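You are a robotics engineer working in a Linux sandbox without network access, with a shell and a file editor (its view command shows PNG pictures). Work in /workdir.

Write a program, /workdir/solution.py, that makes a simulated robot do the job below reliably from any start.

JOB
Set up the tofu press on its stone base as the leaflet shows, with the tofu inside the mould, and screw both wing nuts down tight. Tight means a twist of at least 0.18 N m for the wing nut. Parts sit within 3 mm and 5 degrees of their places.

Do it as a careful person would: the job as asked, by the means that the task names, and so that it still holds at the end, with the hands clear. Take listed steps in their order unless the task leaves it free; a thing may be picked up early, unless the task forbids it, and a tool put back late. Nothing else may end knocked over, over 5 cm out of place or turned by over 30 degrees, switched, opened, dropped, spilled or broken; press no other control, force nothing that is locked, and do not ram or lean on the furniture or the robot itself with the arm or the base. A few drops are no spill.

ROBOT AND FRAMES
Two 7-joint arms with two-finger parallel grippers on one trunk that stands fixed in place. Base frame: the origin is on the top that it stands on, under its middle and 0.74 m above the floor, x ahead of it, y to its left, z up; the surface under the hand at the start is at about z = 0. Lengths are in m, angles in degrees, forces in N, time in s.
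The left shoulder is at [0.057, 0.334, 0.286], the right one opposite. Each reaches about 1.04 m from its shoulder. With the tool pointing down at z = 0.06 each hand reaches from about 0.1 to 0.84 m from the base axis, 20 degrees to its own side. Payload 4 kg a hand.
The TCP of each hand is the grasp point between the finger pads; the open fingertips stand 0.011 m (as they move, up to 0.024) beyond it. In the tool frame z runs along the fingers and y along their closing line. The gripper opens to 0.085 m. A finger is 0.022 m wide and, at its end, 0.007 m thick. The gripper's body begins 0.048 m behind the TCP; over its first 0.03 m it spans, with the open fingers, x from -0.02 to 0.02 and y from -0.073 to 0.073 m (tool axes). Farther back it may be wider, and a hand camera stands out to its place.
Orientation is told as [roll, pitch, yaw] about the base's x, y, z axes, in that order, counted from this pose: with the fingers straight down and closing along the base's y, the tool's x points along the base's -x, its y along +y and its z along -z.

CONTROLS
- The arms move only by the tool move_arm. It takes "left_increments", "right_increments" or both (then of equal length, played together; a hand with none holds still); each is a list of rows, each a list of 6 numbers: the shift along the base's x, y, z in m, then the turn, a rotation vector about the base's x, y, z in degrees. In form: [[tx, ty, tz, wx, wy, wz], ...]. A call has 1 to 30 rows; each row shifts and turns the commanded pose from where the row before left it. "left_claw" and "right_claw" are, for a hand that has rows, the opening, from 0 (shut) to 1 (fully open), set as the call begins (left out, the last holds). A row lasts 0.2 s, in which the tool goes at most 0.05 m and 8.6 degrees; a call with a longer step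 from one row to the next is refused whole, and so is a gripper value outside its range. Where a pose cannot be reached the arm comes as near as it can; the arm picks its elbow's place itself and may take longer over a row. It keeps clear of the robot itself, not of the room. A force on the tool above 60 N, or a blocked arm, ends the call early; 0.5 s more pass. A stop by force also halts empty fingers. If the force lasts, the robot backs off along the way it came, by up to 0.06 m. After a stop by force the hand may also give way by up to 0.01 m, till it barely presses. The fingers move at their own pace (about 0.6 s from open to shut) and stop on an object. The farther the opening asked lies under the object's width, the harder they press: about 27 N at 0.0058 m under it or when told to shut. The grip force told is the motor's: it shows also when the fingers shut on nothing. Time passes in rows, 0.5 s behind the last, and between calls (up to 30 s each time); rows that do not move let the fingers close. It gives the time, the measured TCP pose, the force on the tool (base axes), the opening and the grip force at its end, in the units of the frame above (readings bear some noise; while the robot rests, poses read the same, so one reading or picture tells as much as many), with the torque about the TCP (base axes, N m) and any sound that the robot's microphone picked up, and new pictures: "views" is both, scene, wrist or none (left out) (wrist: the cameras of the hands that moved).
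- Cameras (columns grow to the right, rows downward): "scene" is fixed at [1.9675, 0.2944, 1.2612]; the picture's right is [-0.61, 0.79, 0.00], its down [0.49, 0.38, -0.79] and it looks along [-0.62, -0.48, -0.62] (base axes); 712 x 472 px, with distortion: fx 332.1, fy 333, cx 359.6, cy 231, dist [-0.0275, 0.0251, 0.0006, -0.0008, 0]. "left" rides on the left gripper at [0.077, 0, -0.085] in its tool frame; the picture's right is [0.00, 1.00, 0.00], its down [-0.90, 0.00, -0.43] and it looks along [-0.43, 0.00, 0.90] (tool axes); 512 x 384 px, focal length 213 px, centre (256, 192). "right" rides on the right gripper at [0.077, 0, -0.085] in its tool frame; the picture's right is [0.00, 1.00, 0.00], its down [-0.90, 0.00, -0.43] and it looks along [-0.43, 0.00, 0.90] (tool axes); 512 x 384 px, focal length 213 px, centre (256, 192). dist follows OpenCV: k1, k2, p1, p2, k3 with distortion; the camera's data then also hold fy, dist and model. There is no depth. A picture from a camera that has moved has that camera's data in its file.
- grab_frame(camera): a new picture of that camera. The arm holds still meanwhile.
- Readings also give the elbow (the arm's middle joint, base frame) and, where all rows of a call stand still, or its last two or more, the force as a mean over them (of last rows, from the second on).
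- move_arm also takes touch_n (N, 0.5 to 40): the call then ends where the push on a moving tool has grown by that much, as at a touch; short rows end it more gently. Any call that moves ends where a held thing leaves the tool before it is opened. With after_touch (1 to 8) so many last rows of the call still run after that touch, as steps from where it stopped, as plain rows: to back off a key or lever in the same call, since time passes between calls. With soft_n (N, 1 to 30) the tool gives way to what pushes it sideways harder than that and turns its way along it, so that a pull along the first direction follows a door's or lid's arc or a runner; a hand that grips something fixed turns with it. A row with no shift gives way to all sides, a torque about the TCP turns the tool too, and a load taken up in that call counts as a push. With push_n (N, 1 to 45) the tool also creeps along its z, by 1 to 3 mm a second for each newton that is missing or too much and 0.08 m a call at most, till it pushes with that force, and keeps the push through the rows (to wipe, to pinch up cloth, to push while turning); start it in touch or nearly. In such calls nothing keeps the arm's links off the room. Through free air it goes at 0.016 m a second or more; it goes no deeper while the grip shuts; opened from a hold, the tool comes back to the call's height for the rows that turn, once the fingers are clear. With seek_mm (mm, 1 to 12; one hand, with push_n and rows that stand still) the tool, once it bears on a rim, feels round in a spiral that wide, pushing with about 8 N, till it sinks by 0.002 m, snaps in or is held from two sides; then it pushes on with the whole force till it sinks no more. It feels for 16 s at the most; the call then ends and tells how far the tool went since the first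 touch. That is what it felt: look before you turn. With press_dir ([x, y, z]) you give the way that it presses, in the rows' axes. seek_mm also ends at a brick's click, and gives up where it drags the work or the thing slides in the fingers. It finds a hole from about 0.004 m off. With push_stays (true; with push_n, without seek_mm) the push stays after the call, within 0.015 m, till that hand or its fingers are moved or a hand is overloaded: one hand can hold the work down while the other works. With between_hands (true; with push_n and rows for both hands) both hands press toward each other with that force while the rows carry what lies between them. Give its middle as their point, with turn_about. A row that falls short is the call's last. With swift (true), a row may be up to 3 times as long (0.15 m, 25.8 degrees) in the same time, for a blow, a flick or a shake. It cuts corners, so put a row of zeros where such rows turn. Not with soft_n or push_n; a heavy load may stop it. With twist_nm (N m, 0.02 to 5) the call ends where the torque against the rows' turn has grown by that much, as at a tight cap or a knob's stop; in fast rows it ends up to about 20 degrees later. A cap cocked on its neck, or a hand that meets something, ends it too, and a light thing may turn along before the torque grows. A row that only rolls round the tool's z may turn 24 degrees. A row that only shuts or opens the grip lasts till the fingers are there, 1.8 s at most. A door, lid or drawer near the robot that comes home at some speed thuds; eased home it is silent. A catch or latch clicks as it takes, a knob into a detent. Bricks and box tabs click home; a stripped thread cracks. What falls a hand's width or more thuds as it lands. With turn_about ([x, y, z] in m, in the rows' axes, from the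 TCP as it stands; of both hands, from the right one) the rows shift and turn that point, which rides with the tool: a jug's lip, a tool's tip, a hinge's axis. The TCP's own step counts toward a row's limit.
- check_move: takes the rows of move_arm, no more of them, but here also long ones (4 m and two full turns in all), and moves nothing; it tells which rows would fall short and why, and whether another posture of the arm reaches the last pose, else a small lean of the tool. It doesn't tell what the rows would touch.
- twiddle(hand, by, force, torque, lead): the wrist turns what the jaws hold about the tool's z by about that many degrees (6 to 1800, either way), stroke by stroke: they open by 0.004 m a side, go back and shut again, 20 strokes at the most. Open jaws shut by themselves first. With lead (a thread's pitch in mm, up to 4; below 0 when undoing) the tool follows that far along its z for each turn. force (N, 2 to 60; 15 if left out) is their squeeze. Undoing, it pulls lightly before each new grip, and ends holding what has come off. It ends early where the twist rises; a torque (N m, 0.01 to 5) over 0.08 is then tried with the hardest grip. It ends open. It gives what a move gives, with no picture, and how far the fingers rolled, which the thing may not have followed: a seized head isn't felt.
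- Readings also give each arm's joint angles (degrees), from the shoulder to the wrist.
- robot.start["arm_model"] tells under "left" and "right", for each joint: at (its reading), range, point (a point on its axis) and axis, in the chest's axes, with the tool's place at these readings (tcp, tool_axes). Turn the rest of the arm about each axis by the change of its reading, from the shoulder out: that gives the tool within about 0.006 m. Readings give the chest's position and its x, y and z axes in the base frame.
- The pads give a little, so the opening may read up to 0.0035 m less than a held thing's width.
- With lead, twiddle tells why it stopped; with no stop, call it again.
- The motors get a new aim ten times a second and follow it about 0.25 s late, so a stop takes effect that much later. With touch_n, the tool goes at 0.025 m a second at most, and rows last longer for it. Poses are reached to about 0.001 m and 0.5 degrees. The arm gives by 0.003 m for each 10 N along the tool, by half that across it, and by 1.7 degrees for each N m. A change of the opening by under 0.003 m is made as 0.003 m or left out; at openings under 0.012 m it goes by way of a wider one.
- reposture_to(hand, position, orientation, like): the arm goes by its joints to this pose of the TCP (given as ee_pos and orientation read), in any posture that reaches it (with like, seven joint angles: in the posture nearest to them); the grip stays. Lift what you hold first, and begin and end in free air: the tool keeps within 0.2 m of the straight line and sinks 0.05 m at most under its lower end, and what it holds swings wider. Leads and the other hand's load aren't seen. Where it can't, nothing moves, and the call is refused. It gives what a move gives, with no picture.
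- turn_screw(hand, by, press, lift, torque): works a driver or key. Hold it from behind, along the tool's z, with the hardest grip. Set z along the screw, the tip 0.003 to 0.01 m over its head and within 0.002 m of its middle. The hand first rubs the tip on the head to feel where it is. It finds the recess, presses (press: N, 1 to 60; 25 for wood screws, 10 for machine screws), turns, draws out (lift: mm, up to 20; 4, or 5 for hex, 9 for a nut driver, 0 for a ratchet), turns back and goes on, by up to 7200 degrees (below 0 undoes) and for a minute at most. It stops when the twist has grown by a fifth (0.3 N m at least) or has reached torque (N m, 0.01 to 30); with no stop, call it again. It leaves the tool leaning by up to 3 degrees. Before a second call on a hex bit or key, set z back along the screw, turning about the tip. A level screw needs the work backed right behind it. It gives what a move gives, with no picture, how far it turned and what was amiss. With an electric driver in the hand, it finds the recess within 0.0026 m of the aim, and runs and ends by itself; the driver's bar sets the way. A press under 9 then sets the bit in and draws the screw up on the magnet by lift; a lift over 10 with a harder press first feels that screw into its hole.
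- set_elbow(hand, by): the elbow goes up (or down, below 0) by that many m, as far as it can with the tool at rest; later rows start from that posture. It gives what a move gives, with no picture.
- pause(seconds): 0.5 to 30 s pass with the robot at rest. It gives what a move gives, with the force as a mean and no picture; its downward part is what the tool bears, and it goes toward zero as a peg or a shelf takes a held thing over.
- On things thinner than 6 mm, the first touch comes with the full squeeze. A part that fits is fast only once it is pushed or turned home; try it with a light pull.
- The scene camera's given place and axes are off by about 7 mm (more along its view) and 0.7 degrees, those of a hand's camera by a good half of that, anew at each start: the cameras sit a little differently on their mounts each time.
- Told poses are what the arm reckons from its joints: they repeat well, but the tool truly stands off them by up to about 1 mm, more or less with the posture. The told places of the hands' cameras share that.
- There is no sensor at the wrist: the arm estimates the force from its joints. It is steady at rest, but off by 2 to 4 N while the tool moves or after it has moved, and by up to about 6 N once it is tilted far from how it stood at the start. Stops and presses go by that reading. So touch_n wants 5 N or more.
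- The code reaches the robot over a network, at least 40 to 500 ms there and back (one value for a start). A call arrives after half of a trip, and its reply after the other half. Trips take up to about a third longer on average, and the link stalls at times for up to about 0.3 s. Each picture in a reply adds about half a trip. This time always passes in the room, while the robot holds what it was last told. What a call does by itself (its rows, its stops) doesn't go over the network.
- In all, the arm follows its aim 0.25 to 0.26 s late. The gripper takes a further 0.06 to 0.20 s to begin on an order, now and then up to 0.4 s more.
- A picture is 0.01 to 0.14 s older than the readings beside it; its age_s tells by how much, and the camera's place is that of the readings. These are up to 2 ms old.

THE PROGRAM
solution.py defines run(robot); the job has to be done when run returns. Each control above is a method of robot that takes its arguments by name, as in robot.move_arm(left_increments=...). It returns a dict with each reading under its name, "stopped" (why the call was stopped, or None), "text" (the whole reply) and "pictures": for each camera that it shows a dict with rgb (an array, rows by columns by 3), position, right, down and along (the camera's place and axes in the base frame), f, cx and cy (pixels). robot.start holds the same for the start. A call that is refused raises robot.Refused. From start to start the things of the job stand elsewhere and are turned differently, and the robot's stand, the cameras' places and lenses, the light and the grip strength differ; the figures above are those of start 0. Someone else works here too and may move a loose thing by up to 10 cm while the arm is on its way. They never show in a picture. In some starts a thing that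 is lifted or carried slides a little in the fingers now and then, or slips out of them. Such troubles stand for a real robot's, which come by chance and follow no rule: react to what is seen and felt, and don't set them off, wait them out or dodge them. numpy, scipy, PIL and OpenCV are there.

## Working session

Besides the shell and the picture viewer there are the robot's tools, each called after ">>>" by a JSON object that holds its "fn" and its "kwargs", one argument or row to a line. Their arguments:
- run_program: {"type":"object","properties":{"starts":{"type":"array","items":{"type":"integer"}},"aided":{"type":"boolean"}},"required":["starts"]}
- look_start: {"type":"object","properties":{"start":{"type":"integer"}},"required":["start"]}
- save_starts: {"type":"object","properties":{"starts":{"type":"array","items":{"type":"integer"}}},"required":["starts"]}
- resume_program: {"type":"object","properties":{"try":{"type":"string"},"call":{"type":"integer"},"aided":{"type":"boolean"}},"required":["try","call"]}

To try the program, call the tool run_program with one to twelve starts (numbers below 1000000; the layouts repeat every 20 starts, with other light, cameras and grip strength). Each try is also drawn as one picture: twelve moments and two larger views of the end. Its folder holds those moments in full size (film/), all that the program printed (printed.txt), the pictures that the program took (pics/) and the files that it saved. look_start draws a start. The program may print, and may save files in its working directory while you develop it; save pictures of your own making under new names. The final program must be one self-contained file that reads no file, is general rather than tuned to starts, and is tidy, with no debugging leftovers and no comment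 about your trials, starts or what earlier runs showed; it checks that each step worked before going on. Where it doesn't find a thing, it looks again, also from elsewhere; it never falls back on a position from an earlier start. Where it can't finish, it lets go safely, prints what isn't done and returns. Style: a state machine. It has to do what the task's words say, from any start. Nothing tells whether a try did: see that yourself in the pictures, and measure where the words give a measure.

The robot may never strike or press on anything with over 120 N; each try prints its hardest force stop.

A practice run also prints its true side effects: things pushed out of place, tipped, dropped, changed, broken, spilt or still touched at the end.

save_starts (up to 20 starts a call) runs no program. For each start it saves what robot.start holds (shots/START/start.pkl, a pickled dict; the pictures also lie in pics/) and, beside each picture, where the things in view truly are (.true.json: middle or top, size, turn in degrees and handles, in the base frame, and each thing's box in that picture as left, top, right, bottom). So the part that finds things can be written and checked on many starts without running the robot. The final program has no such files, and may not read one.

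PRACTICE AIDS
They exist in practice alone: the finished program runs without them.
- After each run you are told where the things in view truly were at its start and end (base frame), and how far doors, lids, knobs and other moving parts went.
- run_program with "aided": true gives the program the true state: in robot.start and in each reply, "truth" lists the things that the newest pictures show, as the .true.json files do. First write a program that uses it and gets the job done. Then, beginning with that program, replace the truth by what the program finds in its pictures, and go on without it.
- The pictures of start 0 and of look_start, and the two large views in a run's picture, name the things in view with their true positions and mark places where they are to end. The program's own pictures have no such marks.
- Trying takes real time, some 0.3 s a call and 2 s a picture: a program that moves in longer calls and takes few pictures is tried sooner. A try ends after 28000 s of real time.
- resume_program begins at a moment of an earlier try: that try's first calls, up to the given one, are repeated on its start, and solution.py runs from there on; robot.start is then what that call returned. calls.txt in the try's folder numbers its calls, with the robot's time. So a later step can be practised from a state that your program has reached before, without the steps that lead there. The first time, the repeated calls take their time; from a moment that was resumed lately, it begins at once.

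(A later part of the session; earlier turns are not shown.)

```bash
cd /workdir && cat src/g_parts.py src/h_pilot.py
```

```text
# ---------------------------------------------------------------- how each part is gripped and where it goes

ORDER = ["drain board", "tofu", "long board", "long board", "short board", "short board",
         "pressing board", "block", "crossbar", "wing nut", "wing nut"]

# gates: the heights above its seat at which a part enters a close fit; play: its sideways room there (mm).
Fit = namedtuple("Fit", "gates play")
FITS = {"drain board": Fit((6,), 1.5), "tofu": Fit((1,), 1.5), "long board": Fit((20, 12, 8), 1.0),
        "short board": Fit((60, 30), 0.7), "pressing board": Fit((16,), 1.3), "block": Fit((27,), 1.0),
        "crossbar": Fit((32,), 0.6), "wing nut": Fit((11,), 0.6)}
SETTING_DOWN = Fit((1,), 3.0)

# hand: the hand's pose in the part's frame; width: between the pads (mm).
Grip = namedtuple("Grip", "hand width cost")
TOFU_SQUEEZED = 45.5

# Fingers this far apart (mm) meet a nut's wings this many degrees short of their line; a stroke's end for the wrist.
FORK, FORK_ANGLE, STROKE_END = 28, 43, 100
# The twist (N m) at which a nut counts as tight: so far above what is asked that the reading's error does not matter.
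TIGHT = 0.55


def grip_at(tips, width, rotation, cost):
    """A grip with the middle of the fingertips at tips (mm)."""
    return Grip(pose((tips - rotation[:, 2] * finger_reach(width)) * MM, rotation), width, cost)


def top_grips(tips, width, leans, yaws=(0, 180), frame=np.eye(3), cost=0):
    """Grips from above (in a turned frame), best lean first, whose lowest corner is as deep as tips."""
    return [grip_at(np.add(tips, frame[:, 2] * 11 * np.sin(np.radians(abs(lean)))), width,
                    frame @ hand_rotation(yaw, lean), cost + rank)
            for rank, lean in enumerate(leans) for yaw in yaws]


def nut_grips():
    """From above by the wing tips, to screw it on; from the side along its axis, to lift it when it lies."""
    found = top_grips((0, 0, 8), NUT_SPAN, (0,), (90, 270))
    for side, roll in product(SIGNS, (0, NUT_ROLL, -NUT_ROLL)):
        frame = turn(Z, roll) @ turn(X, -90 * side)
        for rank, (offset, depth) in enumerate(((0, 4.5), (3, 4.5), (-3, 4.5), (0, 1))):
            found += top_grips(frame @ (offset, 0, -depth) + (0, 0, 9.7), 19.4, (0,), frame=frame, cost=2 * rank)
    return found


@cache
def grips(kind):
    all_round = range(0, 360, 30)
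    if kind == "drain board":
        return [grip for side in SIGNS for grip in top_grips((0, 46.85 * side, 17.5), 13.7, (0, 10, -10))]
    if kind == "tofu":
        return top_grips((0, 0, 8), 52, (10, 20, 0, -15))
    if kind == "long board":
        return top_grips((0, 0, 46.5), 10, (5, 12, -5, -12))
    if kind == "short board":
        return [grip for yaw, end in ((0, 1), (180, -1)) for rank, lean in enumerate((18, -18))
                for grip in top_grips((8 * end * np.sign(lean), 0, 46), 10, (lean,), (yaw,), cost=3 * rank)]
    if kind == "pressing board":
        return top_grips((0, 0, 19), 15, (0, 10, -10, 20, -20), all_round)
    if kind == "block":
        return top_grips((0, 0, 12), 42, (0, 10, -10, 20, -20), all_round)
    if kind == "crossbar":
        return top_grips((0, 0, 2), 28, (18, 10, 0))
    return nut_grips()


def seats(bench, kind):
    """The poses, in the base's frame, at which a part may end, judged by the parts that sit there already."""
    def on(below, x, y, z):
        return levelled(below, below[2, 3]) @ pose((x * MM, y * MM, z * MM))

    def middle(poses):
        return np.mean([place[:3, 3] for place in poses], axis=0)

    if kind == "drain board":
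        places = [on(np.eye(4), 0, 0, RECESS_FLOOR)]
    elif kind == "tofu":
        places = [on(*bench.seated("drain board"), 0, 0, SLAT_TOP)]
    elif kind == "long board":
        places = [on(*bench.seated("drain board"), 0, 34 * side, PLATE_TOP) for side in SIGNS]
        for first in bench.seated(kind):
            taken, free = sorted(places, key=lambda place: gap(place, first)[0])
            places = [shifted(free, np.clip(first[:3, 3] - taken[:3, 3], -0.5 * MM, 0.5 * MM) * (1, 1, 0))]
    elif kind == "short board":
        places = []
        for end in SIGNS:
            a, b = (apply(board, (0.055 * end * np.sign(board[0, 0]), 0, 0)) for board in bench.seated("long board"))
            across = 90 + np.clip(wrap(heading(b - a) - 90, 180), -0.7, 0.7)
            places.append(flat_pose(*(a + b) / 2, across))
        places = [place for place in places if all(gap(place, other)[0] > 0.02 for other in bench.seated(kind))]
    elif kind == "pressing board":
        sides, ends = bench.seated("long board"), bench.seated("short board")
        yaw = np.mean([wrap(heading(side[:3, 0]), 180) for side in sides])
        places = [flat_pose(middle(ends)[0], middle(sides)[1], bench.seated("tofu")[0][2, 3] + 36 * MM, yaw)]
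    elif kind == "block":
        places = [on(*bench.seated("pressing board"), 0, 0, 10) @ flat_pose(0, 0, 0, yaw) for yaw in (0, 60, 120)]
    elif kind == "crossbar":
        places = [flat_pose(0, 0, max(bench.seated("block")[0][2, 3] + 36 * MM, SHOULDER * MM))]
    else:
        places = [flat_pose(STUD_X * MM * end, 0, (STUD_TOP - FITS[kind].gates[0]) * MM, yaw)
                  for end in SIGNS for yaw in range(0, 180, 20)
                  if all(nut[0, 3] * end < 0 for nut in bench.seated(kind))]
    return [place @ flat_pose(0, 0, 0, yaw) for place in places for yaw in (0, 180)]


def misfit(part, goal):
    """How far the part's underside lies beside the goal's at its worst point, and how far above it at most (mm)."""
    heights = part.shape.corners @ goal[2, :3]
    corners = part.shape.corners[heights < heights.min() + MM]
    if part.kind in ("block", "wing nut"):
        corners = np.zeros((1, 3))
    error = (apply(part.pose, corners) - apply(goal, corners)) / MM
    return np.linalg.norm(error[:, :2], axis=1).max(), error[:, 2].max()


# ---------------------------------------------------------------- choosing grips and ways

FIT, PUT_DOWN, PASS_ON = "fit", "put down", "pass on"
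Move = namedtuple("Move", "arm grip goal purpose")
FINGER_ROOM = 9
OVER_ALL_PARTS = 0.085


def hands_apart(give, take):
    """Whether one hand can come to its grip on a part, and the other leave its own, without their touching."""
    giver, taker = hand_model(round(give.width + FINGER_ROOM)), hand_model(round(take.width + FINGER_ROOM))
    high = pose(Z)
    return all(clearance(taker, high @ take.hand @ pose(-a * Z), [Thing("hand", high @ give.hand @ pose(-b * Z), giver)])
               > 3 * MM for a, b in ((0, 0), (0.02, 0), (0, 0.02)))


class Pilot(Arm):
    """An arm that knows the table. It finds grips and ways such that its joints are at ease and nothing is hit."""

    def __init__(self, robot, name, bench):
        super().__init__(robot, name)
        self.bench = bench
        self.partner = None
        self.load = self.hold = None

    @property
    def body(self):
        return Thing("hand", self.pose, hand_model(round(self.opening)))

    def is_clear(self, place, opening, margin):
        """Whether the hand at a pose, and its load, stay margin mm off all else."""
        movers = [(hand_model(round(opening)), place)] + ([(self.load.shape, place @ self.hold)] if self.load else [])
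        return all(self.bench.is_free(*mover, margin, self.load, [self.partner.body]) for mover in movers)

    def way(self, goal, opening):
        """Waypoints up from here, across at the lowest clear height, and down to goal."""
        lowest = max(self.pose[2, 3], goal[2, 3])
        if np.linalg.norm(goal[:2, 3] - self.pose[:2, 3]) > 0.03:
            hanging = -apply(self.pose @ self.hold, self.load.shape.corners)[:, 2].min() + self.pose[2, 3] if self.load else 0
            lowest = max(lowest, OVER_ALL_PARTS + max(hanging, 0.025))
        for height in np.arange(lowest, 0.5, 0.02):
            ends = [shifted(place, Z * (height - place[2, 3])) for place in (self.pose, goal)]
            if all(self.is_clear(place, opening, 12) for place in self.route(ends[1:], 0.025, 15, start=ends[0])):
                return [*ends, goal]
        raise Trouble(f"there is no clear way for the {self.name} hand")

    def travel(self, goal, opening=None):
        waypoints = self.way(goal, opening or self.opening)
        if not self.can_reach(waypoints):
            raise Trouble(f"the {self.name} arm cannot reach its goal")
        self.go(*waypoints, opening=opening, stride=0.02 if self.load else 0.035)

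    def draw_back(self, distance=0.055):
        self.go(self.pose @ pose(-distance * Z), stride=0.01)

    def park(self):
        place = pose((0.40, 0.46 * self.side, 0.30), hand_rotation(90 * self.side))
        if gap(self.pose, place)[0] > 0.01:
            self.travel(place, FULL_OPENING)

    def look_at(self, target, distance, angles):
        """Pictures of a target, each from about a (turn from the easiest yaw, slant) that the hand can take."""
        views = []
        for swing, slant in angles:
            yaw = self.easy_yaw(pose(target)) - self.side * swing
            options = (viewing_pose(target, yaw + dy, slant + ds, distance + dd)
                       for dd in (0, 0.04, 0.08) for dy in (0, 25, -25, 50, -50) for ds in (0, 12, 24, -12))
            for place in options:
                if self.slack(place) > 10 and self.is_clear(place, FULL_OPENING, 17):
                    self.travel(place, FULL_OPENING)
                    views.append(self.look())
                    break
        if not views:
            raise Trouble(f"the {self.name} hand finds no place to look from")
        return views

    def strain(self, hand, lift=0):
        """A cost for the joints of lowering the hand to a pose by lift mm; infinite if they cannot."""
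        slack = min(self.slack(shifted(hand, rise * MM * Z)) for rise in (0, lift))
        return 100 / slack if slack > 4 else np.inf

    def has_room(self, part, grip, place, lift):
        hand = hand_model(round(grip.width + FINGER_ROOM))
        return all(self.bench.is_free(hand, shifted(place @ grip.hand, rise * MM * Z), 0.8, part)
                   for rise in np.linspace(0, lift, 4))

    def free_grips(self, part, places, lift):
        """For each grip that can lower the part to one of the places: (cost, grip, the best such place)."""
        found = []
        for grip in grips(part.kind):
            costs = [(self.strain(place @ grip.hand, lift) + gap(part.pose, place)[1] / 90, place)
                     for place in places if (place @ grip.hand)[2, 2] < -0.75]
            for cost, place in sorted(costs, key=lambda option: option[0])[:6]:
                if cost < np.inf and self.has_room(part, grip, place, lift):
                    found.append((cost + grip.cost / 2, grip, place))
                    break
        return found

    def pairs(self, part, taker, goals, lift):
        """Grips of this arm on the part as it lies, each with a grip and a goal of the taker's, best first."""
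        both = product(self.free_grips(part, [part.pose], 45), taker.free_grips(part, goals, lift))
        return [(give, take, goal) for (_, give, _), (_, take, goal) in sorted(both, key=lambda p: p[0][0] + p[1][0])]

    def fitting_goals(self, kind):
        return [self.bench.base.pose @ seat for seat in seats(self.bench, kind)], FITS[kind].gates[0] + 30

    def fit_alone(self, part):
        for give, take, goal in self.pairs(part, self, *self.fitting_goals(part.kind)):
            if give is take:
                return [Move(self, give, goal, FIT)]
        return None

    def fit_with_partner(self, part):
        """This arm lifts the part and holds it out to the other, which takes it by a side that suits its seat."""
        for give, take, goal in self.pairs(part, self.partner, *self.fitting_goals(part.kind)):
            if abs(give.hand[:3, 2] @ take.hand[:3, 2]) < 0.6 and hands_apart(give, take):
                meeting = self.meeting(part, give, take)
                if meeting is not None:
                    return [Move(self, give, meeting, PASS_ON), Move(self.partner, take, goal, FIT)]
        return None

    def meeting(self, part, give, take):
        """A low pose of the part beside the press at which both hands, leaning apart, have it at ease."""
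        down, across = (unit(take.hand[:3, 2] + sign * give.hand[:3, 2]) for sign in (1, -1))
        own_axes = np.c_[across, np.cross(down, across), down]
        axes = np.c_[self.side * Y, self.side * X, -Z]
        options = []
        for swing, lean, pitch, x, y, z in product(range(-60, 61, 20), (-20, 0, 20), (0, 25), (0.44, 0.52, 0.6),
                                                   (0.1, 0.18, 0.26), (0.11, 0.17, 0.24)):
            rotation = turn(Z, swing) @ turn(Y, pitch) @ turn(X, lean) @ axes @ own_axes.T
            place = pose((x, y * self.side, z) - rotation @ part.shape.centre, rotation)
            cost = self.strain(place @ give.hand, 30) + max(self.partner.strain(place @ take.hand @ pose(-back * Z), 30)
                                                           for back in (0, 0.06))
            options.append((cost + 25 * z - 12 * y, place))
        for cost, place in sorted(options, key=lambda option: option[0]):
            if cost < np.inf and all(self.bench.is_free(hand_model(round(grip.width + FINGER_ROOM)), hand, 25, part)
                                     for grip in (give, take)
                                     for hand in (place @ grip.hand, place @ grip.hand @ pose(-0.06 * Z))):
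                return place
        return None

    def spare_spots(self, part):
        """Level spots within easy reach where nothing else is near."""
        probe = Shape([cylinder(2000 * part.shape.radius + 40, (2, 10))], spacing=10)
        spots = [(x, y * self.side) for x in np.arange(0.32, 0.64, 0.02) for y in np.arange(0.14, 0.46, 0.02)]
        spots.sort(key=lambda spot: np.hypot(spot[0] - 0.46, abs(spot[1]) - 0.3))
        free = (spot for spot in spots if self.bench.is_free(probe, pose((*spot, self.bench.ground(spot))), 0, part))
        return list(islice(free, 0, 30, 10))
```

```bash
cd /workdir && cat src/i_job.py
```

```text
# ---------------------------------------------------------------- the job, as a state machine

class Job:
    """Each state is a method that does one thing, checks it, and returns the next state."""

    PATIENCE = 6
    SIDES = {"right": ["drain board", "tofu", "pressing board", "block", "wing nut"],
             "left": ["crossbar", "long board", "long board", "short board", "short board", "wing nut"]}

    def __init__(self, robot):
        self.robot = robot
        self.bench = Bench()
        self.arms = right, left = [Pilot(robot, name, self.bench) for name in ("right", "left")]
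        right.partner, left.partner = left, right
        self.arm = left
        self.uncalibrated = list(self.arms)
        self.todo = list(ORDER)
        self.part = None
        self.moves, self.holds = [], []
        self.troubles = self.surveys = self.attempts = self.strokes = 0

    def run(self):
        state = self.next_part
        while state:
            try:
                note(state.__name__, self.todo[:1])
                state = state()
            except (Trouble, self.robot.Refused) as trouble:
                print(f"{self.todo[0]}: {trouble}")
                self.troubles += 1
                state = self.recover if self.troubles <= self.PATIENCE else None

    @property
    def move(self):
        return self.moves[0]

    @property
    def goal(self):
        return self.bench.base.pose @ self.move.goal

    def use(self, arm):
        arm.partner.park()
        self.arm = arm

    def overview(self):
        """Pictures of the table on the side of the arm, from other places each time."""
        arm, views = self.arm, []
        nudge = np.array([(0, 0), (0, 0), (0.05, -0.06), (-0.02, 0.06), (0.04, 0.03)][self.surveys % 5])
        self.surveys += 1
        for spot, yaw in (((0.52, 0.28), 35), ((0.44, 0.20), 90), ((0.44, 0.28), 140)):
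            x, y = spot + nudge
            arm.travel(viewing_pose(np.array([x, y * arm.side, 0]), yaw * arm.side, 18, 0.44), FULL_OPENING)
            views.append(arm.look())
        return views

    # ------------------------------------------------------------ states: finding things

    def get_bearings(self):
        """Finds the base and the things on one side, and learns how that side's camera sits on its hand."""
        bench, arm = self.bench, self.uncalibrated[0]
        self.use(arm)
        views = self.overview()
        finds = [find for view in views
                 for find in Bench().detect([view], "base", rest_poses("base", (0.52, 0), 0), 0.2, 2)]
        share, base = max(finds, key=lambda find: find[0], default=(0, None))
        note("base", share)
        if share < 0.5:
            raise Trouble("the stone base was not found")
        bench.press = [base]
        self.calibrate()
        self.uncalibrated.pop(0)
        for kind, poses, reach in (("leaflet", [flat_pose(0.2, 0, 0, yaw) for yaw in range(70, 111, 2)], 0.16),
                                   ("tray", rest_poses("tray", (0.48, 0.29 * arm.side), 0), 0.2)):
            if kind == "tray" or all(thing.kind != kind for thing in bench.furnishings):
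                finds = bench.detect(views, kind, poses, reach, 6)
                note(kind, [round(f[0], 2) for f in finds], finds[0][1].centre * 1000 if finds else "")
                bench.furnishings += [thing for share, thing in finds[:1] if share > 0.45]
        self.take_stock(views)
        edge = max([0.2] + [thing.centre[1] * arm.side + 0.075 for thing in bench.loose]
                   + [thing.centre[1] * arm.side + 0.16 for thing in bench.furnishings])
        bench.keep_out += [Thing("surroundings", pose((0.4, (edge + 0.2) * arm.side, 0)))]
        bench.keep_out += [Thing(stand, levelled(part.pose, TRAY_FLOOR * MM) @ pose(x * MM * X))
                           for part in bench.loose if arm.name == "left" for stand, x in STANDS.get(part.kind, [])]
        return self.next_part

    def calibrate(self):
        """Looks at the base from all round, and finds the camera mount with which the pictures agree."""
        arm, base = self.arm, self.bench.base
        views = arm.look_at(base.pose[:3, 3] + 0.05 * Z, 0.30, ((-100, 25), (-35, 15), (35, 40), (100, 5), (60, 15)))
        for view in views:
            poses = [levelled(base.pose, 0) @ flat_pose(0, 0, 0, swing) for swing in (-2, 0, 2)]
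            view.error[:3] = base.pose[:3, 3] - search([view], base.shape, poses, 0.03)[0][:3, 3]
        body = Body([base], (30, 30, 0.7), (0.05, 0.05, 10), expected=levelled(base.pose, 0))
        fit(views, [body], [], reaches=(7, 6, 5, 4, 3, 3), view_play=(6, 0.5))
        fit(views, [body], [], reaches=(3, 3, 2, 2, 2, 2), calibrate=arm)
        note("cal", [round(support([view], base, []), 2) for view in views], twist_between(CAMERA, arm.mount) * 1000)
        if len(views) < 3 or min(support([view], base, []) for view in views) < 0.5:
            arm.mount = CAMERA
            raise Trouble(f"the pictures of the {arm.name} camera do not agree")
        arm.outline_margin = 1.5 * MM
        arm.grey = np.median(np.vstack([view.sample(view.project(apply(base.pose, base.shape.core[:16]))[0])
                                        for view in views]), axis=0)

    def take_stock(self, views, wanted=()):
        """Finds the loose parts that are still to be fitted on this arm's side."""
        bench, side = self.bench, self.arm.side
        bench.loose = [part for part in bench.loose if part.pose[1, 3] * side < 0]
        for kind in self.SIDES[self.arm.name] + list(wanted):
            if sum(part.kind == kind for part in bench.loose) < self.todo.count(kind):
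                poses = rest_poses(kind, (0.46, 0.27 * side), (13 if kind == "crossbar" else 3) * MM)
                finds = bench.detect(views, kind, poses, 0.27)
                note(kind, [round(f[0], 2) for f in finds], finds[0][1].centre * 1000 if finds else "")
                bench.loose += [part for share, part in finds[:1] if share > 0.42]

    def next_part(self):
        if self.uncalibrated:
            return self.get_bearings
        if not self.todo:
            return self.finish
        known = [part for part in self.bench.loose if part.kind == self.todo[0]]
        if not known:
            return self.look_around
        self.part = max(known, key=lambda part: (part is self.part, part.pose[1, 3] * self.arm.side > 0))
        self.use(self.arms[int(self.part.pose[1, 3] > 0)])
        return self.examine

    def look_around(self):
        """Searches both sides of the table for the next part."""
        kind = self.todo[0]
        for arm in sorted(self.arms, key=lambda arm: (kind not in self.SIDES[arm.name], arm is not self.arm)):
            self.use(arm)
            self.take_stock(self.overview(), [kind])
            if any(part.kind == kind for part in self.bench.loose):
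                return self.next_part
        raise Trouble("it is nowhere to be seen")

    def examine(self):
        """Takes a close look at the part from two sides."""
        part, bench = self.part, self.bench
        views = self.arm.look_at(part.centre, 0.14 + 0.6 * part.shape.radius, ((50, 22), (-50, 22)))
        poses = [pose(part.pose[:3, 3], turn(Z, swing) @ part.pose[:3, :3]) for swing in (0, -3, 3)]
        if part.kind == "wing nut":
            poses += rest_poses(part.kind, part.centre, bench.ground(part.centre))
        part.pose = search(views, part.shape, poses, 0.015)[0]
        spread = 8 if part.kind == "wing nut" else 2
        fit(views, [Body([part], (5, 5, 4), (spread, spread, 5))], bench.things, reaches=(5, 4, 4, 3, 2, 2))
        share = support(views, part, bench.things)
        note("examine", share, part.centre * 1000, part.pose[2, :3], TRUTH(views[-1], part))
        for view in views:
            record(view, bench.things)
        if share > borne_out(part) and looks_right(views, part, bench.things):
            return self.plan
        bench.loose.remove(part)
        finds = bench.detect(views, part.kind, rest_poses(part.kind, part.centre, 3 * MM), 0.13)
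        note("nearby", [round(f[0], 2) for f in finds])
        bench.loose += [thing for share, thing in finds[:1] if share > 0.45]
        raise Trouble("it is not where it was seen")

    # ------------------------------------------------------------ states: fitting a part

    def plan(self):
        """Chooses how to take the part to its seat: with one hand, or else from one hand to the other."""
        near, far = self.arm, self.arm.partner
        for planner in (near.fit_alone, far.fit_alone, near.fit_with_partner, far.fit_with_partner):
            moves = planner(self.part)
            if moves:
                note("plan", [(m.arm.name, m.purpose, m.grip.cost, round(m.arm.slack(m.goal @ m.grip.hand)), np.int32(m.goal[:3, 3] * 1000).tolist()) for m in moves])
                self.moves = [move._replace(goal=inverse(self.bench.base.pose) @ move.goal) for move in moves]
                self.use(self.move.arm)
                return self.pick
        raise Trouble("no grip is free")

    def close_in(self, arm, grip, outward):
        """From 0.06 m off in the direction outward, looks at the part once more, goes to it and grips it."""
        part, scene = self.part, self.bench.things + [arm.partner.body]
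        arm.travel(shifted(part.pose @ grip.hand, 0.06 * outward), grip.width + FINGER_ROOM)
        view = arm.look()
        fit([view], [Body([part], (2, 2, 0.5), (0.3, 0.3, 2))], scene, view_play=(0.01, 0.001))
        share = support([view], part, scene)
        record(view, scene)
        if share < borne_out(part) - 0.05 and not arm.partner.load:
            raise Trouble("it is no longer where it was seen")
        goal = part.pose @ grip.hand
        arm.go(shifted(goal, 0.035 * outward), stride=0.015)
        for distance in (4 * MM, 0):
            if arm.feel(shifted(goal, distance * outward)) and gap(arm.pose, goal)[0] > 2.5 * MM:
                raise Trouble("the fingers met something")
        arm.set_opening(TOFU_SQUEEZED if part.kind == "tofu" else 0)
        note("pick", share, twist_between(goal, arm.pose)[:3] * 1000, arm.opening, arm.squeeze, arm.force)
        if not self.is_gripping(arm, grip):
            raise Trouble("the fingers did not close on it")
        view = arm.look()
        record(view, scene)
        astray = twist_between(np.eye(4), inverse(view.hand) @ goal) * (1, 0, 1, 0, 1, 0)
        arm.load, arm.hold = part, twisted(np.eye(4), astray) @ inverse(grip.hand)
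        self.holds = [arm.hold]
        self.attempts = 0

    def pick(self):
        self.close_in(self.arm, self.move.grip, Z)
        self.arm.go(shifted(self.arm.pose, 0.02 * Z), stride=0.006)
        self.watch()
        return self.carry

    def take_over(self):
        """The other hand grips the part that is held out to it, and the first lets go."""
        giver, (taker, grip, _, _) = self.arm, self.moves[1]
        self.watch()
        self.close_in(taker, grip, -(self.part.pose @ grip.hand)[:3, 2])
        giver.set_opening(self.moves.pop(0).grip.width + FINGER_ROOM)
        giver.load, self.arm = None, taker
        giver.draw_back(0.07)
        giver.park()
        self.watch()
        return self.carry

    def is_gripping(self, arm, grip):
        return abs(arm.opening - grip.width) < (9 if self.part.kind == "tofu" else 5)

    def watch(self, press=False):
        """Measures in a new picture how the part sits in the hand, and where the press is."""
        part, bench, arm = self.part, self.bench, self.arm
        view = arm.look()
        if not self.is_gripping(arm, self.move.grip):
            raise Trouble("it slipped out of the fingers")
        if part.kind == "tofu":
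            part.shape = model_tofu(round(arm.opening))
        part.pose = view.hand @ arm.hold
        degrees, expected = ((0.7, 0.7, 3), self.holds[0]) if part.kind == "wing nut" else ((1.5, 1, 2), arm.hold)
        bodies = [Body([part], (1, 1, 0.7), degrees, view.hand @ expected, view.hand[:3, :3])] + [bench.press_body()] * press
        fit([view], bodies, bench.things, reaches=(4, 3, 3, 2, 2), view_play=(0.01, 0.001))
        self.holds.append(inverse(view.hand) @ part.pose)
        change = twist_between(arm.hold, self.holds[-1])
        arm.hold = twisted(arm.hold, np.median([twist_between(arm.hold, hold) for hold in self.holds[-5:]], axis=0))
        part.pose = view.hand @ arm.hold
        error = twist_between(self.move.goal, inverse(bench.base.pose) @ part.pose)
        note("  watch", support([view], part, bench.things), support([view], bench.base, bench.things), "chg", change[:3] * 1000, np.degrees(change[3:]), "err", error[:3] * 1000, np.degrees(error[3:]), "F", arm.force[2], TRUTH(view, part))
        record(view, bench.things)
        return misfit(part, self.goal)

    def hand_for(self, height):
        """The hand's pose that brings the part so many mm above its goal."""
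        return shifted(self.goal, height * MM * Z) @ inverse(self.arm.hold)

    @property
    def fit(self):
        return FITS[self.part.kind] if self.move.purpose == FIT else SETTING_DOWN

    def carry(self):
        if self.move.purpose == PASS_ON:
            self.arm.travel(self.hand_for(0))
            return self.take_over
        self.arm.travel(self.hand_for(self.fit.gates[0] + 16))
        return self.lower

    def lower(self):
        """Steers the part down by sight, in small steps wherever it is about to enter a close fit."""
        arm, (gates, play), on_press = self.arm, self.fit, self.move.purpose == FIT
        aside, height = self.watch(on_press)
        hovers = 0
        while height > 0.5:
            gate = max([gate for gate in gates if gate < height + 0.5], default=-9)
            lined_up = aside < play * (0.55 + 0.05 * hovers)
            if height - gate > 10:
                goal = self.hand_for(max(gate + 7, -1.5))
            elif height - gate > 3.2 or (height > gate and not lined_up):
                goal = self.hand_for(max(height - 2.7, gate + 1.5))
                goal = twisted(goal, twist_between(goal, arm.pose) * (0.35, 0.35, 0, 0.35, 0.35, 0.35))
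                hovers += height - gate < 3.2
            else:
                goal = shifted(arm.pose, min(gate - 2.5 - height, -2.5) * MM * Z)
            touched = arm.feel(goal, touch=5)
            aside, height = self.watch(on_press)
            if touched and height > 2:
                note("BLOCKED", height)
                return self.try_again
            if touched:
                break
        return self.start_thread if on_press and self.part.kind == "wing nut" else self.release

    def try_again(self):
        self.attempts += 1
        if self.attempts > 8:
            raise Trouble("it does not go home")
        self.arm.go(shifted(self.arm.pose, 8 * MM * Z), stride=0.004)
        return self.lower

    def start_thread(self):
        """Turns the nut onto its thread as far as the wrist goes, and lets go of it."""
        arm = self.arm
        arm.turn_about_z(-STROKE_END - arm.wrist_strain(arm.pose), TIGHT)
        self.part.pose = flat_pose(*self.goal[:3, 3], heading((arm.pose @ arm.hold)[:3, 0]))
        arm.set_opening(NUT_SPAN + 12)
        arm.load = None
        self.strokes = 0
        return self.screw

    def screw(self):
        """Half a turn: the half-open fingers come in behind the wings and push them round like a fork."""
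        arm, nut = self.arm, self.part
        self.strokes += 1
        if self.strokes > 18:
            raise Trouble("it does not get tight")
        place = pose((*nut.pose[:2, 3], (BAR_TOP + 6 + finger_reach(FORK)) * MM))
        easy = arm.easy_yaw(place)
        meeting = wrap(heading(nut.pose[:3, 0]) + 90 + FORK_ANGLE - easy - 25, 180) + 25
        arm.go(place @ pose(rotation=hand_rotation(easy + meeting + 25)), swing=8)
        arm.set_opening(FORK)
        if abs(arm.opening - FORK) > 4:
            raise Trouble("the fingers do not get in between its wings")
        tight = False
        while not tight and arm.wrist_strain(arm.pose) > 3 - STROKE_END:
            tight = arm.turn_about_z(-STROKE_END - arm.wrist_strain(arm.pose), TIGHT) and self.twist_holds()
        yaw = split_yaw(arm.pose[:3, :3])[0]
        nut.pose = flat_pose(*nut.pose[:2, 3], BAR_TOP * MM, yaw - FORK_ANGLE - 90)
        note("stroke", self.strokes, yaw - FORK_ANGLE - 90, arm.force, arm.moment[2], arm.opening)
        arm.go(place @ pose(rotation=hand_rotation(yaw + 25)))
        arm.set_opening(NUT_SPAN + 12)
        if not tight:
            return self.screw
        self.moves = [self.move._replace(goal=inverse(self.bench.base.pose) @ nut.pose)]
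        return self.release

    def twist_holds(self):
        """Turns on in small steps, and tells whether the twist read at rest comes up to that of a tight nut."""
        twists = [0.0]
        while len(twists) < 13 and min(twists[-2:]) < TIGHT:
            self.arm.play([[0, 0, 0, 0, 0, -2.0], [0.0] * 6, [0.0] * 6])
            twists.append(self.arm.moment[2])
        note("twists", np.array(twists))
        return min(twists[-2:]) >= TIGHT

    def release(self):
        arm = self.arm
        arm.set_opening(self.move.grip.width + 7)
        arm.load = None
        self.part.shape = model(self.part.kind)
        arm.go(shifted(arm.pose, 0.055 * Z), stride=0.01)
        return self.inspect if self.move.purpose == FIT else self.examine

    def inspect(self):
        """Checks from two sides that the part sits where it should."""
        part, bench, seat = self.part, self.bench, self.move.goal
        views = self.arm.look_at(part.centre, 0.15 + 0.6 * part.shape.radius, ((-45, 22), (45, 22)))
        fit(views, [Body([part], 3, 3), bench.press_body()], bench.things)
        error = twist_between(seat, inverse(bench.base.pose) @ part.pose)
        note("INSPECT", part.kind, support(views, part, bench.things), error[:3] * 1000, np.degrees(error[3:]), TRUTH(views[-1], part))
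        aside, height = misfit(part, bench.base.pose @ seat)
        for view in views:
            record(view, bench.things)
        if support(views, part, bench.things) < 0.4 or aside > 2.5 or abs(height) > 2.5:
            raise Trouble("it does not sit in its place")
        seen = inverse(bench.base.pose) @ part.pose
        part.pose = bench.base.pose @ levelled(seen, seat[2, 3])
        fit(views, [Body([part], (2, 2, 0.1), (0.05, 0.05, 2)), bench.press_body()], bench.things, reaches=(2, 2, 2))
        bench.loose.remove(part)
        bench.press.append(part)
        self.todo.pop(0)
        return self.next_part

    # ------------------------------------------------------------ states: trouble, and the end

    def recover(self):
        for arm in (self.arm.partner, self.arm):
            if arm.load and self.is_gripping(arm, self.move.grip):
                if self.attempts > 8:
                    return None
                arm.go(shifted(arm.pose, 0.01 * Z), stride=0.005)
                return self.carry
            arm.load = None
            if arm.opening < FULL_OPENING - 2 and self.moves:
                arm.set_opening(max(move.grip.width for move in self.moves if move.arm is arm) + FINGER_ROOM)
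                arm.draw_back()
                arm.set_opening(FULL_OPENING)
        if self.part:
            self.part.shape = model(self.part.kind)
        return self.next_part

    def finish(self):
        for arm in self.arms:
            arm.park()


def run(robot):
    Job(robot).run()
```

```bash
cd /workdir && cat dev/dbg.py build.sh s n X dev/show.py dev/res.py dev/lib.py; ls runs | tail -30; nproc
```

```text
import pickle as _pickle, time as _time
np.set_printoptions(precision=2, suppress=True, linewidth=200)
import os, copy
_LOG, _OUT, _ROBOT, _JOB, _SNAP = [], [], [], [], {}
def _snap():
    j = _JOB[0]; b = j.bench
    _SNAP[_ROBOT[0].n] = copy.deepcopy(dict(todo=j.todo, arm=j.arms.index(j.arm), arms=[(a.mount, a.grey, a.offsets) for a in j.arms],
        bench={k: [(t.kind, t.pose) for t in getattr(b, k)] for k in ('furnishings', 'loose', 'press', 'keep_out')}))
def _restore(j, spy):
    n, s = _pickle.load(open('/workdir/resume.pkl', 'rb')); spy.n = n
    j.todo = s['todo']; j.arm = j.arms[s['arm']]; j.uncalibrated = []
    for a, (a.mount, a.grey, a.offsets) in zip(j.arms, s['arms']): a.outline_margin = 1.5 * MM
    for k, L in s['bench'].items(): setattr(j.bench, k, [Thing(*t) for t in L])
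def note(*a):
    if a[0] == 'next_part': _snap()
    _OUT.append('%4d ' % _ROBOT[0].n + ' '.join('%.2f' % x if isinstance(x, float) else str(x) for x in a).replace('np.float64',''))
def record(view, things):
    _LOG.append(dict(n=view.n, hand=view.arm.name, camera=view.camera, told=view.told, error=view.error, mount=view.arm.mount, things=[(t.kind, t.pose.copy()) for t in things]))
_NAMES={'stone press base':'base','drain board':'drain board','block of tofu':'tofu','pressing board':'pressing board','round pressure block':'block','press crossbar':'crossbar','long mould board':'long board','short mould board':'short board','wing nut':'wing nut'}
def TRUTH(view, part):
    T = [t for t in (_ROBOT[0].pics[view.n][2] or []) if _NAMES.get(t['name']) == part.kind]
    if not T: return ''
    t = min(T, key=lambda t: np.linalg.norm(t['centre'] - part.centre))
    return 'T%s/%d' % (np.int32(np.round((t['centre'] - part.centre) * 1000)), t['tilt'])
class _Spy:
    def __init__(s, robot):
        s.r = robot; s.Refused = robot.Refused; s.start = robot.start; s.n = 0; s.pics = {}; s.last = robot.start
    def __getattr__(s, name):
        def call(**k):
            s.n += 1
            o = getattr(s.r, name)(**k)
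            if name == 'grab_frame':
                s.pics[s.n] = (k['camera'], o['pictures'][k['camera']], o.get('truth'), {a: b for a, b in s.last.items() if a not in ('pictures', 'text', 'arm_model', 'truth')})
            elif name == 'check_move':
                if 'short' in o['text']: note('   check:', o['text'][:200])
            else:
                s.last = o
                if o['stopped'] and 'as much as was asked' not in o['stopped']: note('   stop:', o['stopped'])
                for line in o['text'].split('\n'):
                    if 'sound' in line or 'heard' in line: note('   SOUND', line)
            return o
        return call
_init = View.__init__
def _view_init(self, picture, arm):
    _init(self, picture, arm); self.n = _ROBOT[0].n
View.__init__ = _view_init
_print = print
def print(*a):
    note('PRINT', *a); _print(_ROBOT[0].n, *a)
_run = run
def run(robot):
    spy = _Spy(robot); _ROBOT[:] = [spy]; t0 = _time.process_time()
    try:
        _JOB.append(Job(spy))
        if os.path.exists('/workdir/resume.pkl') and robot.start['time'] > 1:
            _restore(_JOB[0], spy)
        _JOB[0].run()
    finally:
        note('cpu', _time.process_time() - t0)
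        open('notes.txt', 'w').write('\n'.join(_OUT) + '\n')
        _pickle.dump((spy.pics, _LOG), open('log.pkl', 'wb')); _pickle.dump(_SNAP, open('snap.pkl', 'wb'))
#!/bin/sh
# ./build.sh dbg -> with notes and logs ; ./build.sh -> clean final program
cd /workdir
if [ "$1" = dbg ]; then cat src/*.py $2 dev/dbg.py > solution.py; else python dev/strip.py; fi
python -c "import solution"
#!/bin/bash
# ./s RUN : one-line summaries of troubles per start
for d in $(ls -d /workdir/runs/$1_* | sort -V); do echo "== $(basename $d) $(grep -ac INSPECT $d/notes.txt) insp, blocked: $(awk '/^ *[0-9]+ lower/{k=$3$4} /BLOCKED/{gsub(/[^a-z]/,"",k); printf "%s:%d ",substr(k,1,5),$3}' $d/notes.txt) $(grep -a -c 'finish' $d/notes.txt) fin"; grep -aE "PRINT|SOUND|check:|Error" $d/notes.txt | sed -E 's/ +/ /g' | cut -c1-${2:-110} | head -${3:-8}; grep -a -A12 Traceback $d/printed.txt | tail -3; done
#!/bin/bash
# ./n run [from to] [grep -v pattern]: compact notes
d=$(ls -d /workdir/runs/$1* | tail -1)
awk -v a=${2:-0} -v b=${3:-99999} '$1+0>=a && $1+0<=b' $d/notes.txt | sed -E "s/ +/ /g; s/\[ /[/g; s/ \]/]/g; s/\['//; s/'\]//" | grep -Ev "${4:-^$}" | cut -c1-170
next_part|carry|release|inspect |plan [a-z]|pick [a-z]|examine [a-z]|recover|screw|try_again|lower 
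# usage: show.py run call [call...] -> overlay of the recorded things on pictures (or plain picture)
exec(open('/workdir/dev/lib.py').read())
import os
run=sys.argv[1]; run=run if os.path.isdir(run) else sorted(glob.glob(f'/workdir/runs/{run}*'))[-1]
P,R=pickle.load(open(run+'/log.pkl','rb')); R={r['n']:r for r in R}
def view(n):
    h,p,t,s=P[n]; a=FakeArm(h); a.opening=min(85,s[h+'_grip_width']*1000); a.outline_margin=1.5*MM; a.grey=np.ones(3); v=View(p,a); v.rgb=p['rgb']; v.truth=t; v.state=s; things=[]
    ms=[r['mount'] for r in R.values() if r['hand']==h]
    if ms: a.mount=ms[-1]
    if n in R:
        a.mount=R[n]['mount']; v.error=R[n]['error']; things=[Thing(k,T) for k,T in R[n]['things']]
    return v,things
if __name__=='__main__' and len(sys.argv)>2:
    ims=[]; sc=float(os.environ.get('S',2)); crop=os.environ.get('C')
    for a in sys.argv[2:]:
        plain=a.endswith('p'); n=int(a.rstrip('p')); n=min(P,key=lambda k:abs(k-n))
        v,things=view(n); im=draw(v,[] if plain else things,scale=sc,crop=False)
        if crop:
            x0,y0,x1,y1=[int(int(c)*sc) for c in crop.split(',')]; im=im[y0:y1,x0:x1].copy()
        cv2.putText(im,str(n),(5,20),0,0.7,(0,0,255),2); ims.append(im)
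    cv2.imwrite('/workdir/v/s.png',tile(ims,2100))
# res.py RUN CALL : embeds the job's knowledge at that call (a next_part moment) into solution.py for resume_program
import sys,glob,pickle,base64
run=sorted(glob.glob(f'/workdir/runs/{sys.argv[1]}*'))[-1]; S=pickle.load(open(run+'/snap.pkl','rb'))
if len(sys.argv)<3: print({k:v['todo'][:1] for k,v in S.items()}); sys.exit()
n=int(sys.argv[2]); s=open('/workdir/solution.py').read()
s=s.replace("os.path.exists('/workdir/resume.pkl') and ","").replace("_pickle.load(open('/workdir/resume.pkl', 'rb'))","_pickle.loads(%r)"%pickle.dumps((n,S[n])))
open('/workdir/solution.py','w').write(s); print(run,n,S[n]['todo'])
import glob,pickle,time,sys
exec(''.join(open(f).read() for f in sorted(glob.glob('/workdir/src/*.py'))))
np.set_printoptions(precision=2,suppress=True,linewidth=170)
class FakeArm:
    def __init__(s,name): s.name=name; s.mount=CAMERA; s.outline_margin=8*MM; s.opening=85
NAMES={'stone press base':'base','drain board':'drain board','block of tofu':'tofu','pressing board':'pressing board','round pressure block':'block','press crossbar':'crossbar','long mould board':'long board','short mould board':'short board','wing nut':'wing nut','mould board tray':'tray','tofu tray':'tray','tofu press leaflet':'leaflet'}
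def load(path):
    L,T=pickle.load(open(path,'rb')); arms={h:FakeArm(h) for h in ('left','right')}; V=[]
    for tag,h,p,t,s in L:
        arms[h].opening=min(85,s[h+'_grip_width']*1000); v=View(p,arms[h]); v.tag=tag; v.rgb=p['rgb']; v.truth=t; v.state=s; V.append(v)
    return arms,V,[dict(t,kind=NAMES[t['name']]) for t in T if t['name'] in NAMES]
def draw(v,things,scale=3,scene=None,crop=True,hand=False,col=(0,255,0)):
    im=cv2.resize(np.ascontiguousarray(v.rgb[:,:,::-1]),None,fx=scale,fy=scale,interpolation=cv2.INTER_CUBIC); A=[]
    for t in things:
        i=v.visible_edges(t,scene or things)
        if len(i): A.append(v.project(apply(t.pose,t.shape.points[i]))[0])
    if hand:
        sh=Shape(v.hand_shape.solids[2:],spacing=2); A.append(v.project(apply(v.hand,sh.points[v.facing_edges(sh,v.hand)]))[0].clip(-5,600))
    if not A: return im
    p=(np.vstack(A)+.5)*scale-.5
    for a in p: cv2.circle(im,tuple(np.round(a*8).astype(int)),6,col,-1,cv2.LINE_AA,3)
    if not crop: return im
    lo=np.maximum(p.min(0)-30,0).astype(int); hi=(p.max(0)+30).astype(int)
    return im[lo[1]:hi[1],lo[0]:hi[0]]
def tile(ims,W=2000):
    rows=[];cur=[];w=0
    for im in ims:
        if w+im.shape[1]>W and cur: rows.append(cur);cur=[];w=0
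        cur.append(im);w+=im.shape[1]
    rows.append(cur); WW=max(sum(i.shape[1] for i in r) for r in rows); out=[]
    for r in rows:
        o=np.zeros((max(i.shape[0] for i in r),WW,3),np.uint8);x=0
        for i in r: o[:i.shape[0],x:x+i.shape[1]]=i;x+=i.shape[1]
        out.append(o)
    return np.vstack(out)
010_start37
010_start39
011_start0
012_start0
013_start0
014_start0
015_start0
016_start0
017_start0
018_start0
018_start1
018_start2
019_start0
020_start1
021_start1
022_start1
023_start1
024_start1
025_start10
025_start11
025_start12
025_start13
025_start2
025_start3
025_start4
025_start5
025_start6
025_start7
025_start8
025_start9
2
```

```bash
cd /workdir && ./s 025 120 5
```

```text
== 025_start2 9 insp, blocked:  0 fin
 494 PRINT wing nut: no grip is free
 500 PRINT wing nut: no grip is free
 506 PRINT wing nut: no grip is free
 512 PRINT wing nut: no grip is free
 518 PRINT wing nut: no grip is free
== 025_start3 6 insp, blocked: short:2 press:6 press:7 press:6 press:6 press:5 press:5 press:6 press:5 press:4  0 fin
 437 PRINT pressing board: it does not go home
== 025_start4 9 insp, blocked: wingn:7 wingn:7 wingn:7 wingn:7 wingn:6 wingn:7 wingn:6 wingn:6 wingn:6  0 fin
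 65 PRINT drain board: the fingers met something
 74 PRINT drain board: it is not where it was seen
 628 PRINT wing nut: it does not go home
== 025_start5 0 insp, blocked: drain:5 drain:4 drain:4 drain:5 drain:5 drain:5 drain:5 drain:5 drain:6  0 fin
 163 PRINT drain board: it does not go home
== 025_start6 9 insp, blocked:  0 fin
 372 PRINT pressing board: it is not where it was seen
 510 PRINT wing nut: the fingers did not close on it
 526 PRINT wing nut: the fingers did not close on it
 542 PRINT wing nut: the fingers did not close on it
 558 PRINT wing nut: the fingers did not close on it
== 025_start7 4 insp, blocked: longb:4 longb:4 longb:3 longb:3 longb:3 longb:2 longb:2 short:41 short:9 short:7 short:7 short:7 short:7 short:7 short:7 short:7  0 fin
 385 PRINT short board: it does not go home
== 025_start8 5 insp, blocked: short:7 short:6 short:4 short:4 short:4 short:5 short:4 short:4 short:4  0 fin
 354 PRINT short board: it does not go home
== 025_start9 10 insp, blocked:  0 fin
 619 check: right hand would fall short: row 3, 4 (row 3: joint 4 at its end (1 is at the shoulder); short by 0.053 m an
 619 PRINT wing nut: the right arm cannot reach its goal
 621 check: right hand would fall short: row 3, 4 (row 3: joint 4 at its end (1 is at the shoulder); short by 0.053 m an
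 621 PRINT wing nut: the right arm cannot reach its goal
 623 check: right hand would fall short: row 3, 4 (row 3: joint 4 at its end (1 is at the shoulder); short by 0.053 m an
== 025_start10 2 insp, blocked: tofu:8 tofu:8 tofu:2 longb:4 longb:4 longb:4 longb:4 longb:3 longb:3 longb:3 longb:2 longb:2  0 fin
 71 PRINT drain board: it slipped out of the fingers
 289 PRINT long board: it does not go home
== 025_start11 0 insp, blocked:  0 fin
 44 check: left hand would fall short: row 2, 3, 4 (row 2: joint 1 at its end (1 is at the shoulder); short by 0.024 m a
 44 PRINT drain board: the left arm cannot reach its goal
 60 check: left hand would fall short: row 2, 3, 4 (row 2: joint 1 at its end (1 is at the shoulder); short by 0.028 m a
 60 PRINT drain board: the left arm cannot reach its goal
 76 check: left hand would fall short: row 2, 3, 4 (row 2: joint 1 at its end (1 is at the shoulder); short by 0.028 m a
== 025_start12 9 insp, blocked: cross:3  0 fin
 447 PRINT crossbar: the left hand did not reach its goal (stopped in row 4 (left hand): the held thing left the tool; t
 456 PRINT crossbar: it is not where it was seen
 526 check: left hand would fall short: row 3, 4 (row 3: joint 4 at its end (1 is at the shoulder); short by 0.014 m and
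 526 PRINT wing nut: the left arm cannot reach its goal
 528 check: left hand would fall short: row 3, 4 (row 3: joint 4 at its end (1 is at the shoulder); short by 0.014 m and
== 025_start13 0 insp, blocked:  0 fin
 38 check: left hand would fall short: row 3 (row 3: joint 1 at its end (1 is at the shoulder); short by 0.01 m and 6.0 
 38 PRINT drain board: the left arm cannot reach its goal
 48 check: left hand would fall short: row 3 (row 3: joint 1 at its end (1 is at the shoulder); short by 0.008 m and 8.0
 48 PRINT drain board: the left arm cannot reach its goal
 58 check: left hand would fall short: row 3 (row 3: joint 1 at its end (1 is at the shoulder); short by 0.012 m and 5.0
```

```bash
cd /workdir && cat dev/t5.py; ls runs/025_start3; cat runs/025_start3/calls.txt | head -5
```

```text
# planner feasibility for the nuts over the layouts (truth poses)
exec(open('/workdir/dev/lib.py').read())
import json
class R:
    def __init__(s,st): s.start=st
for s in (0,1,3,5,10,13):
    T=json.load(open(f'/workdir/shots/{s}/pics/000_scene.true.json'))['things']
    job=Job(R(pickle.load(open(f'/workdir/shots/{s}/start.pkl','rb')))); b=job.bench
    for a in job.arms: a.pose=pose((0.40, 0.46 * a.side, 0.30), hand_rotation(90 * a.side))
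    nuts=[]
    for t in T:
        k=NAMES.get(t['name']); c=np.array(t['centre'])
        if k=='base': b.press.insert(0,Thing(k,flat_pose(*c[:2],0,t['yaw'])))
        if k in('tray','leaflet'): b.furnishings.append(Thing(k,flat_pose(*c[:2],0,t['yaw'])))
        if k in STANDS: b.keep_out+=[Thing(st,flat_pose(*c[:2],.005,t['yaw'])@pose(x*MM*X)) for st,x in STANDS[k]]
        if k=='wing nut': nuts.append(t)
    b.press+=[Thing('crossbar',b.base.pose@pose(.121*Z))]+[Thing('long board',b.base.pose@pose((0,y,.03))) for y in(-.034,.034)]
    for t in nuts:
        c=np.array(t['centre']); out=[]
        for flip in (0,180):
            rest=np.eye(3) if t['tilt']==0 else LYING@turn(Z,18 if t['foot_top_z'][0]<0 else 0)
            nut=Thing('wing nut',resting('wing nut',turn(Z,t['yaw']+flip)@rest,c,b.ground(c))); b.loose=[nut]
            near=job.arms[int(c[1]>0)]; t0=time.time()
            for pl in (near.fit_alone,near.partner.fit_alone,near.fit_with_partner,near.partner.fit_with_partner):
                m=pl(nut)
                if m: break
            out.append('%s %.1fs'%([(x.arm.name[0],x.grip.cost,round(x.arm.slack(x.goal@x.grip.hand)),np.int32(x.goal[:3,3]*100).tolist(),round(x.arm.slack(m[0].goal@x.grip.hand)),np.int32((m[0].goal@x.grip.hand)[:3,2]*10).tolist()) for x in m or []],time.time()-t0))
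        print(s,c[:2],*out)
calls.txt
film
film.png
log.pkl
notes.txt
pics
printed.txt
snap.pkl
solution.py
1 0.2 s check_move
2 3.7 s move_arm
3 3.8 s check_move
4 6.3 s move_arm
5 6.3 s grab_frame
```

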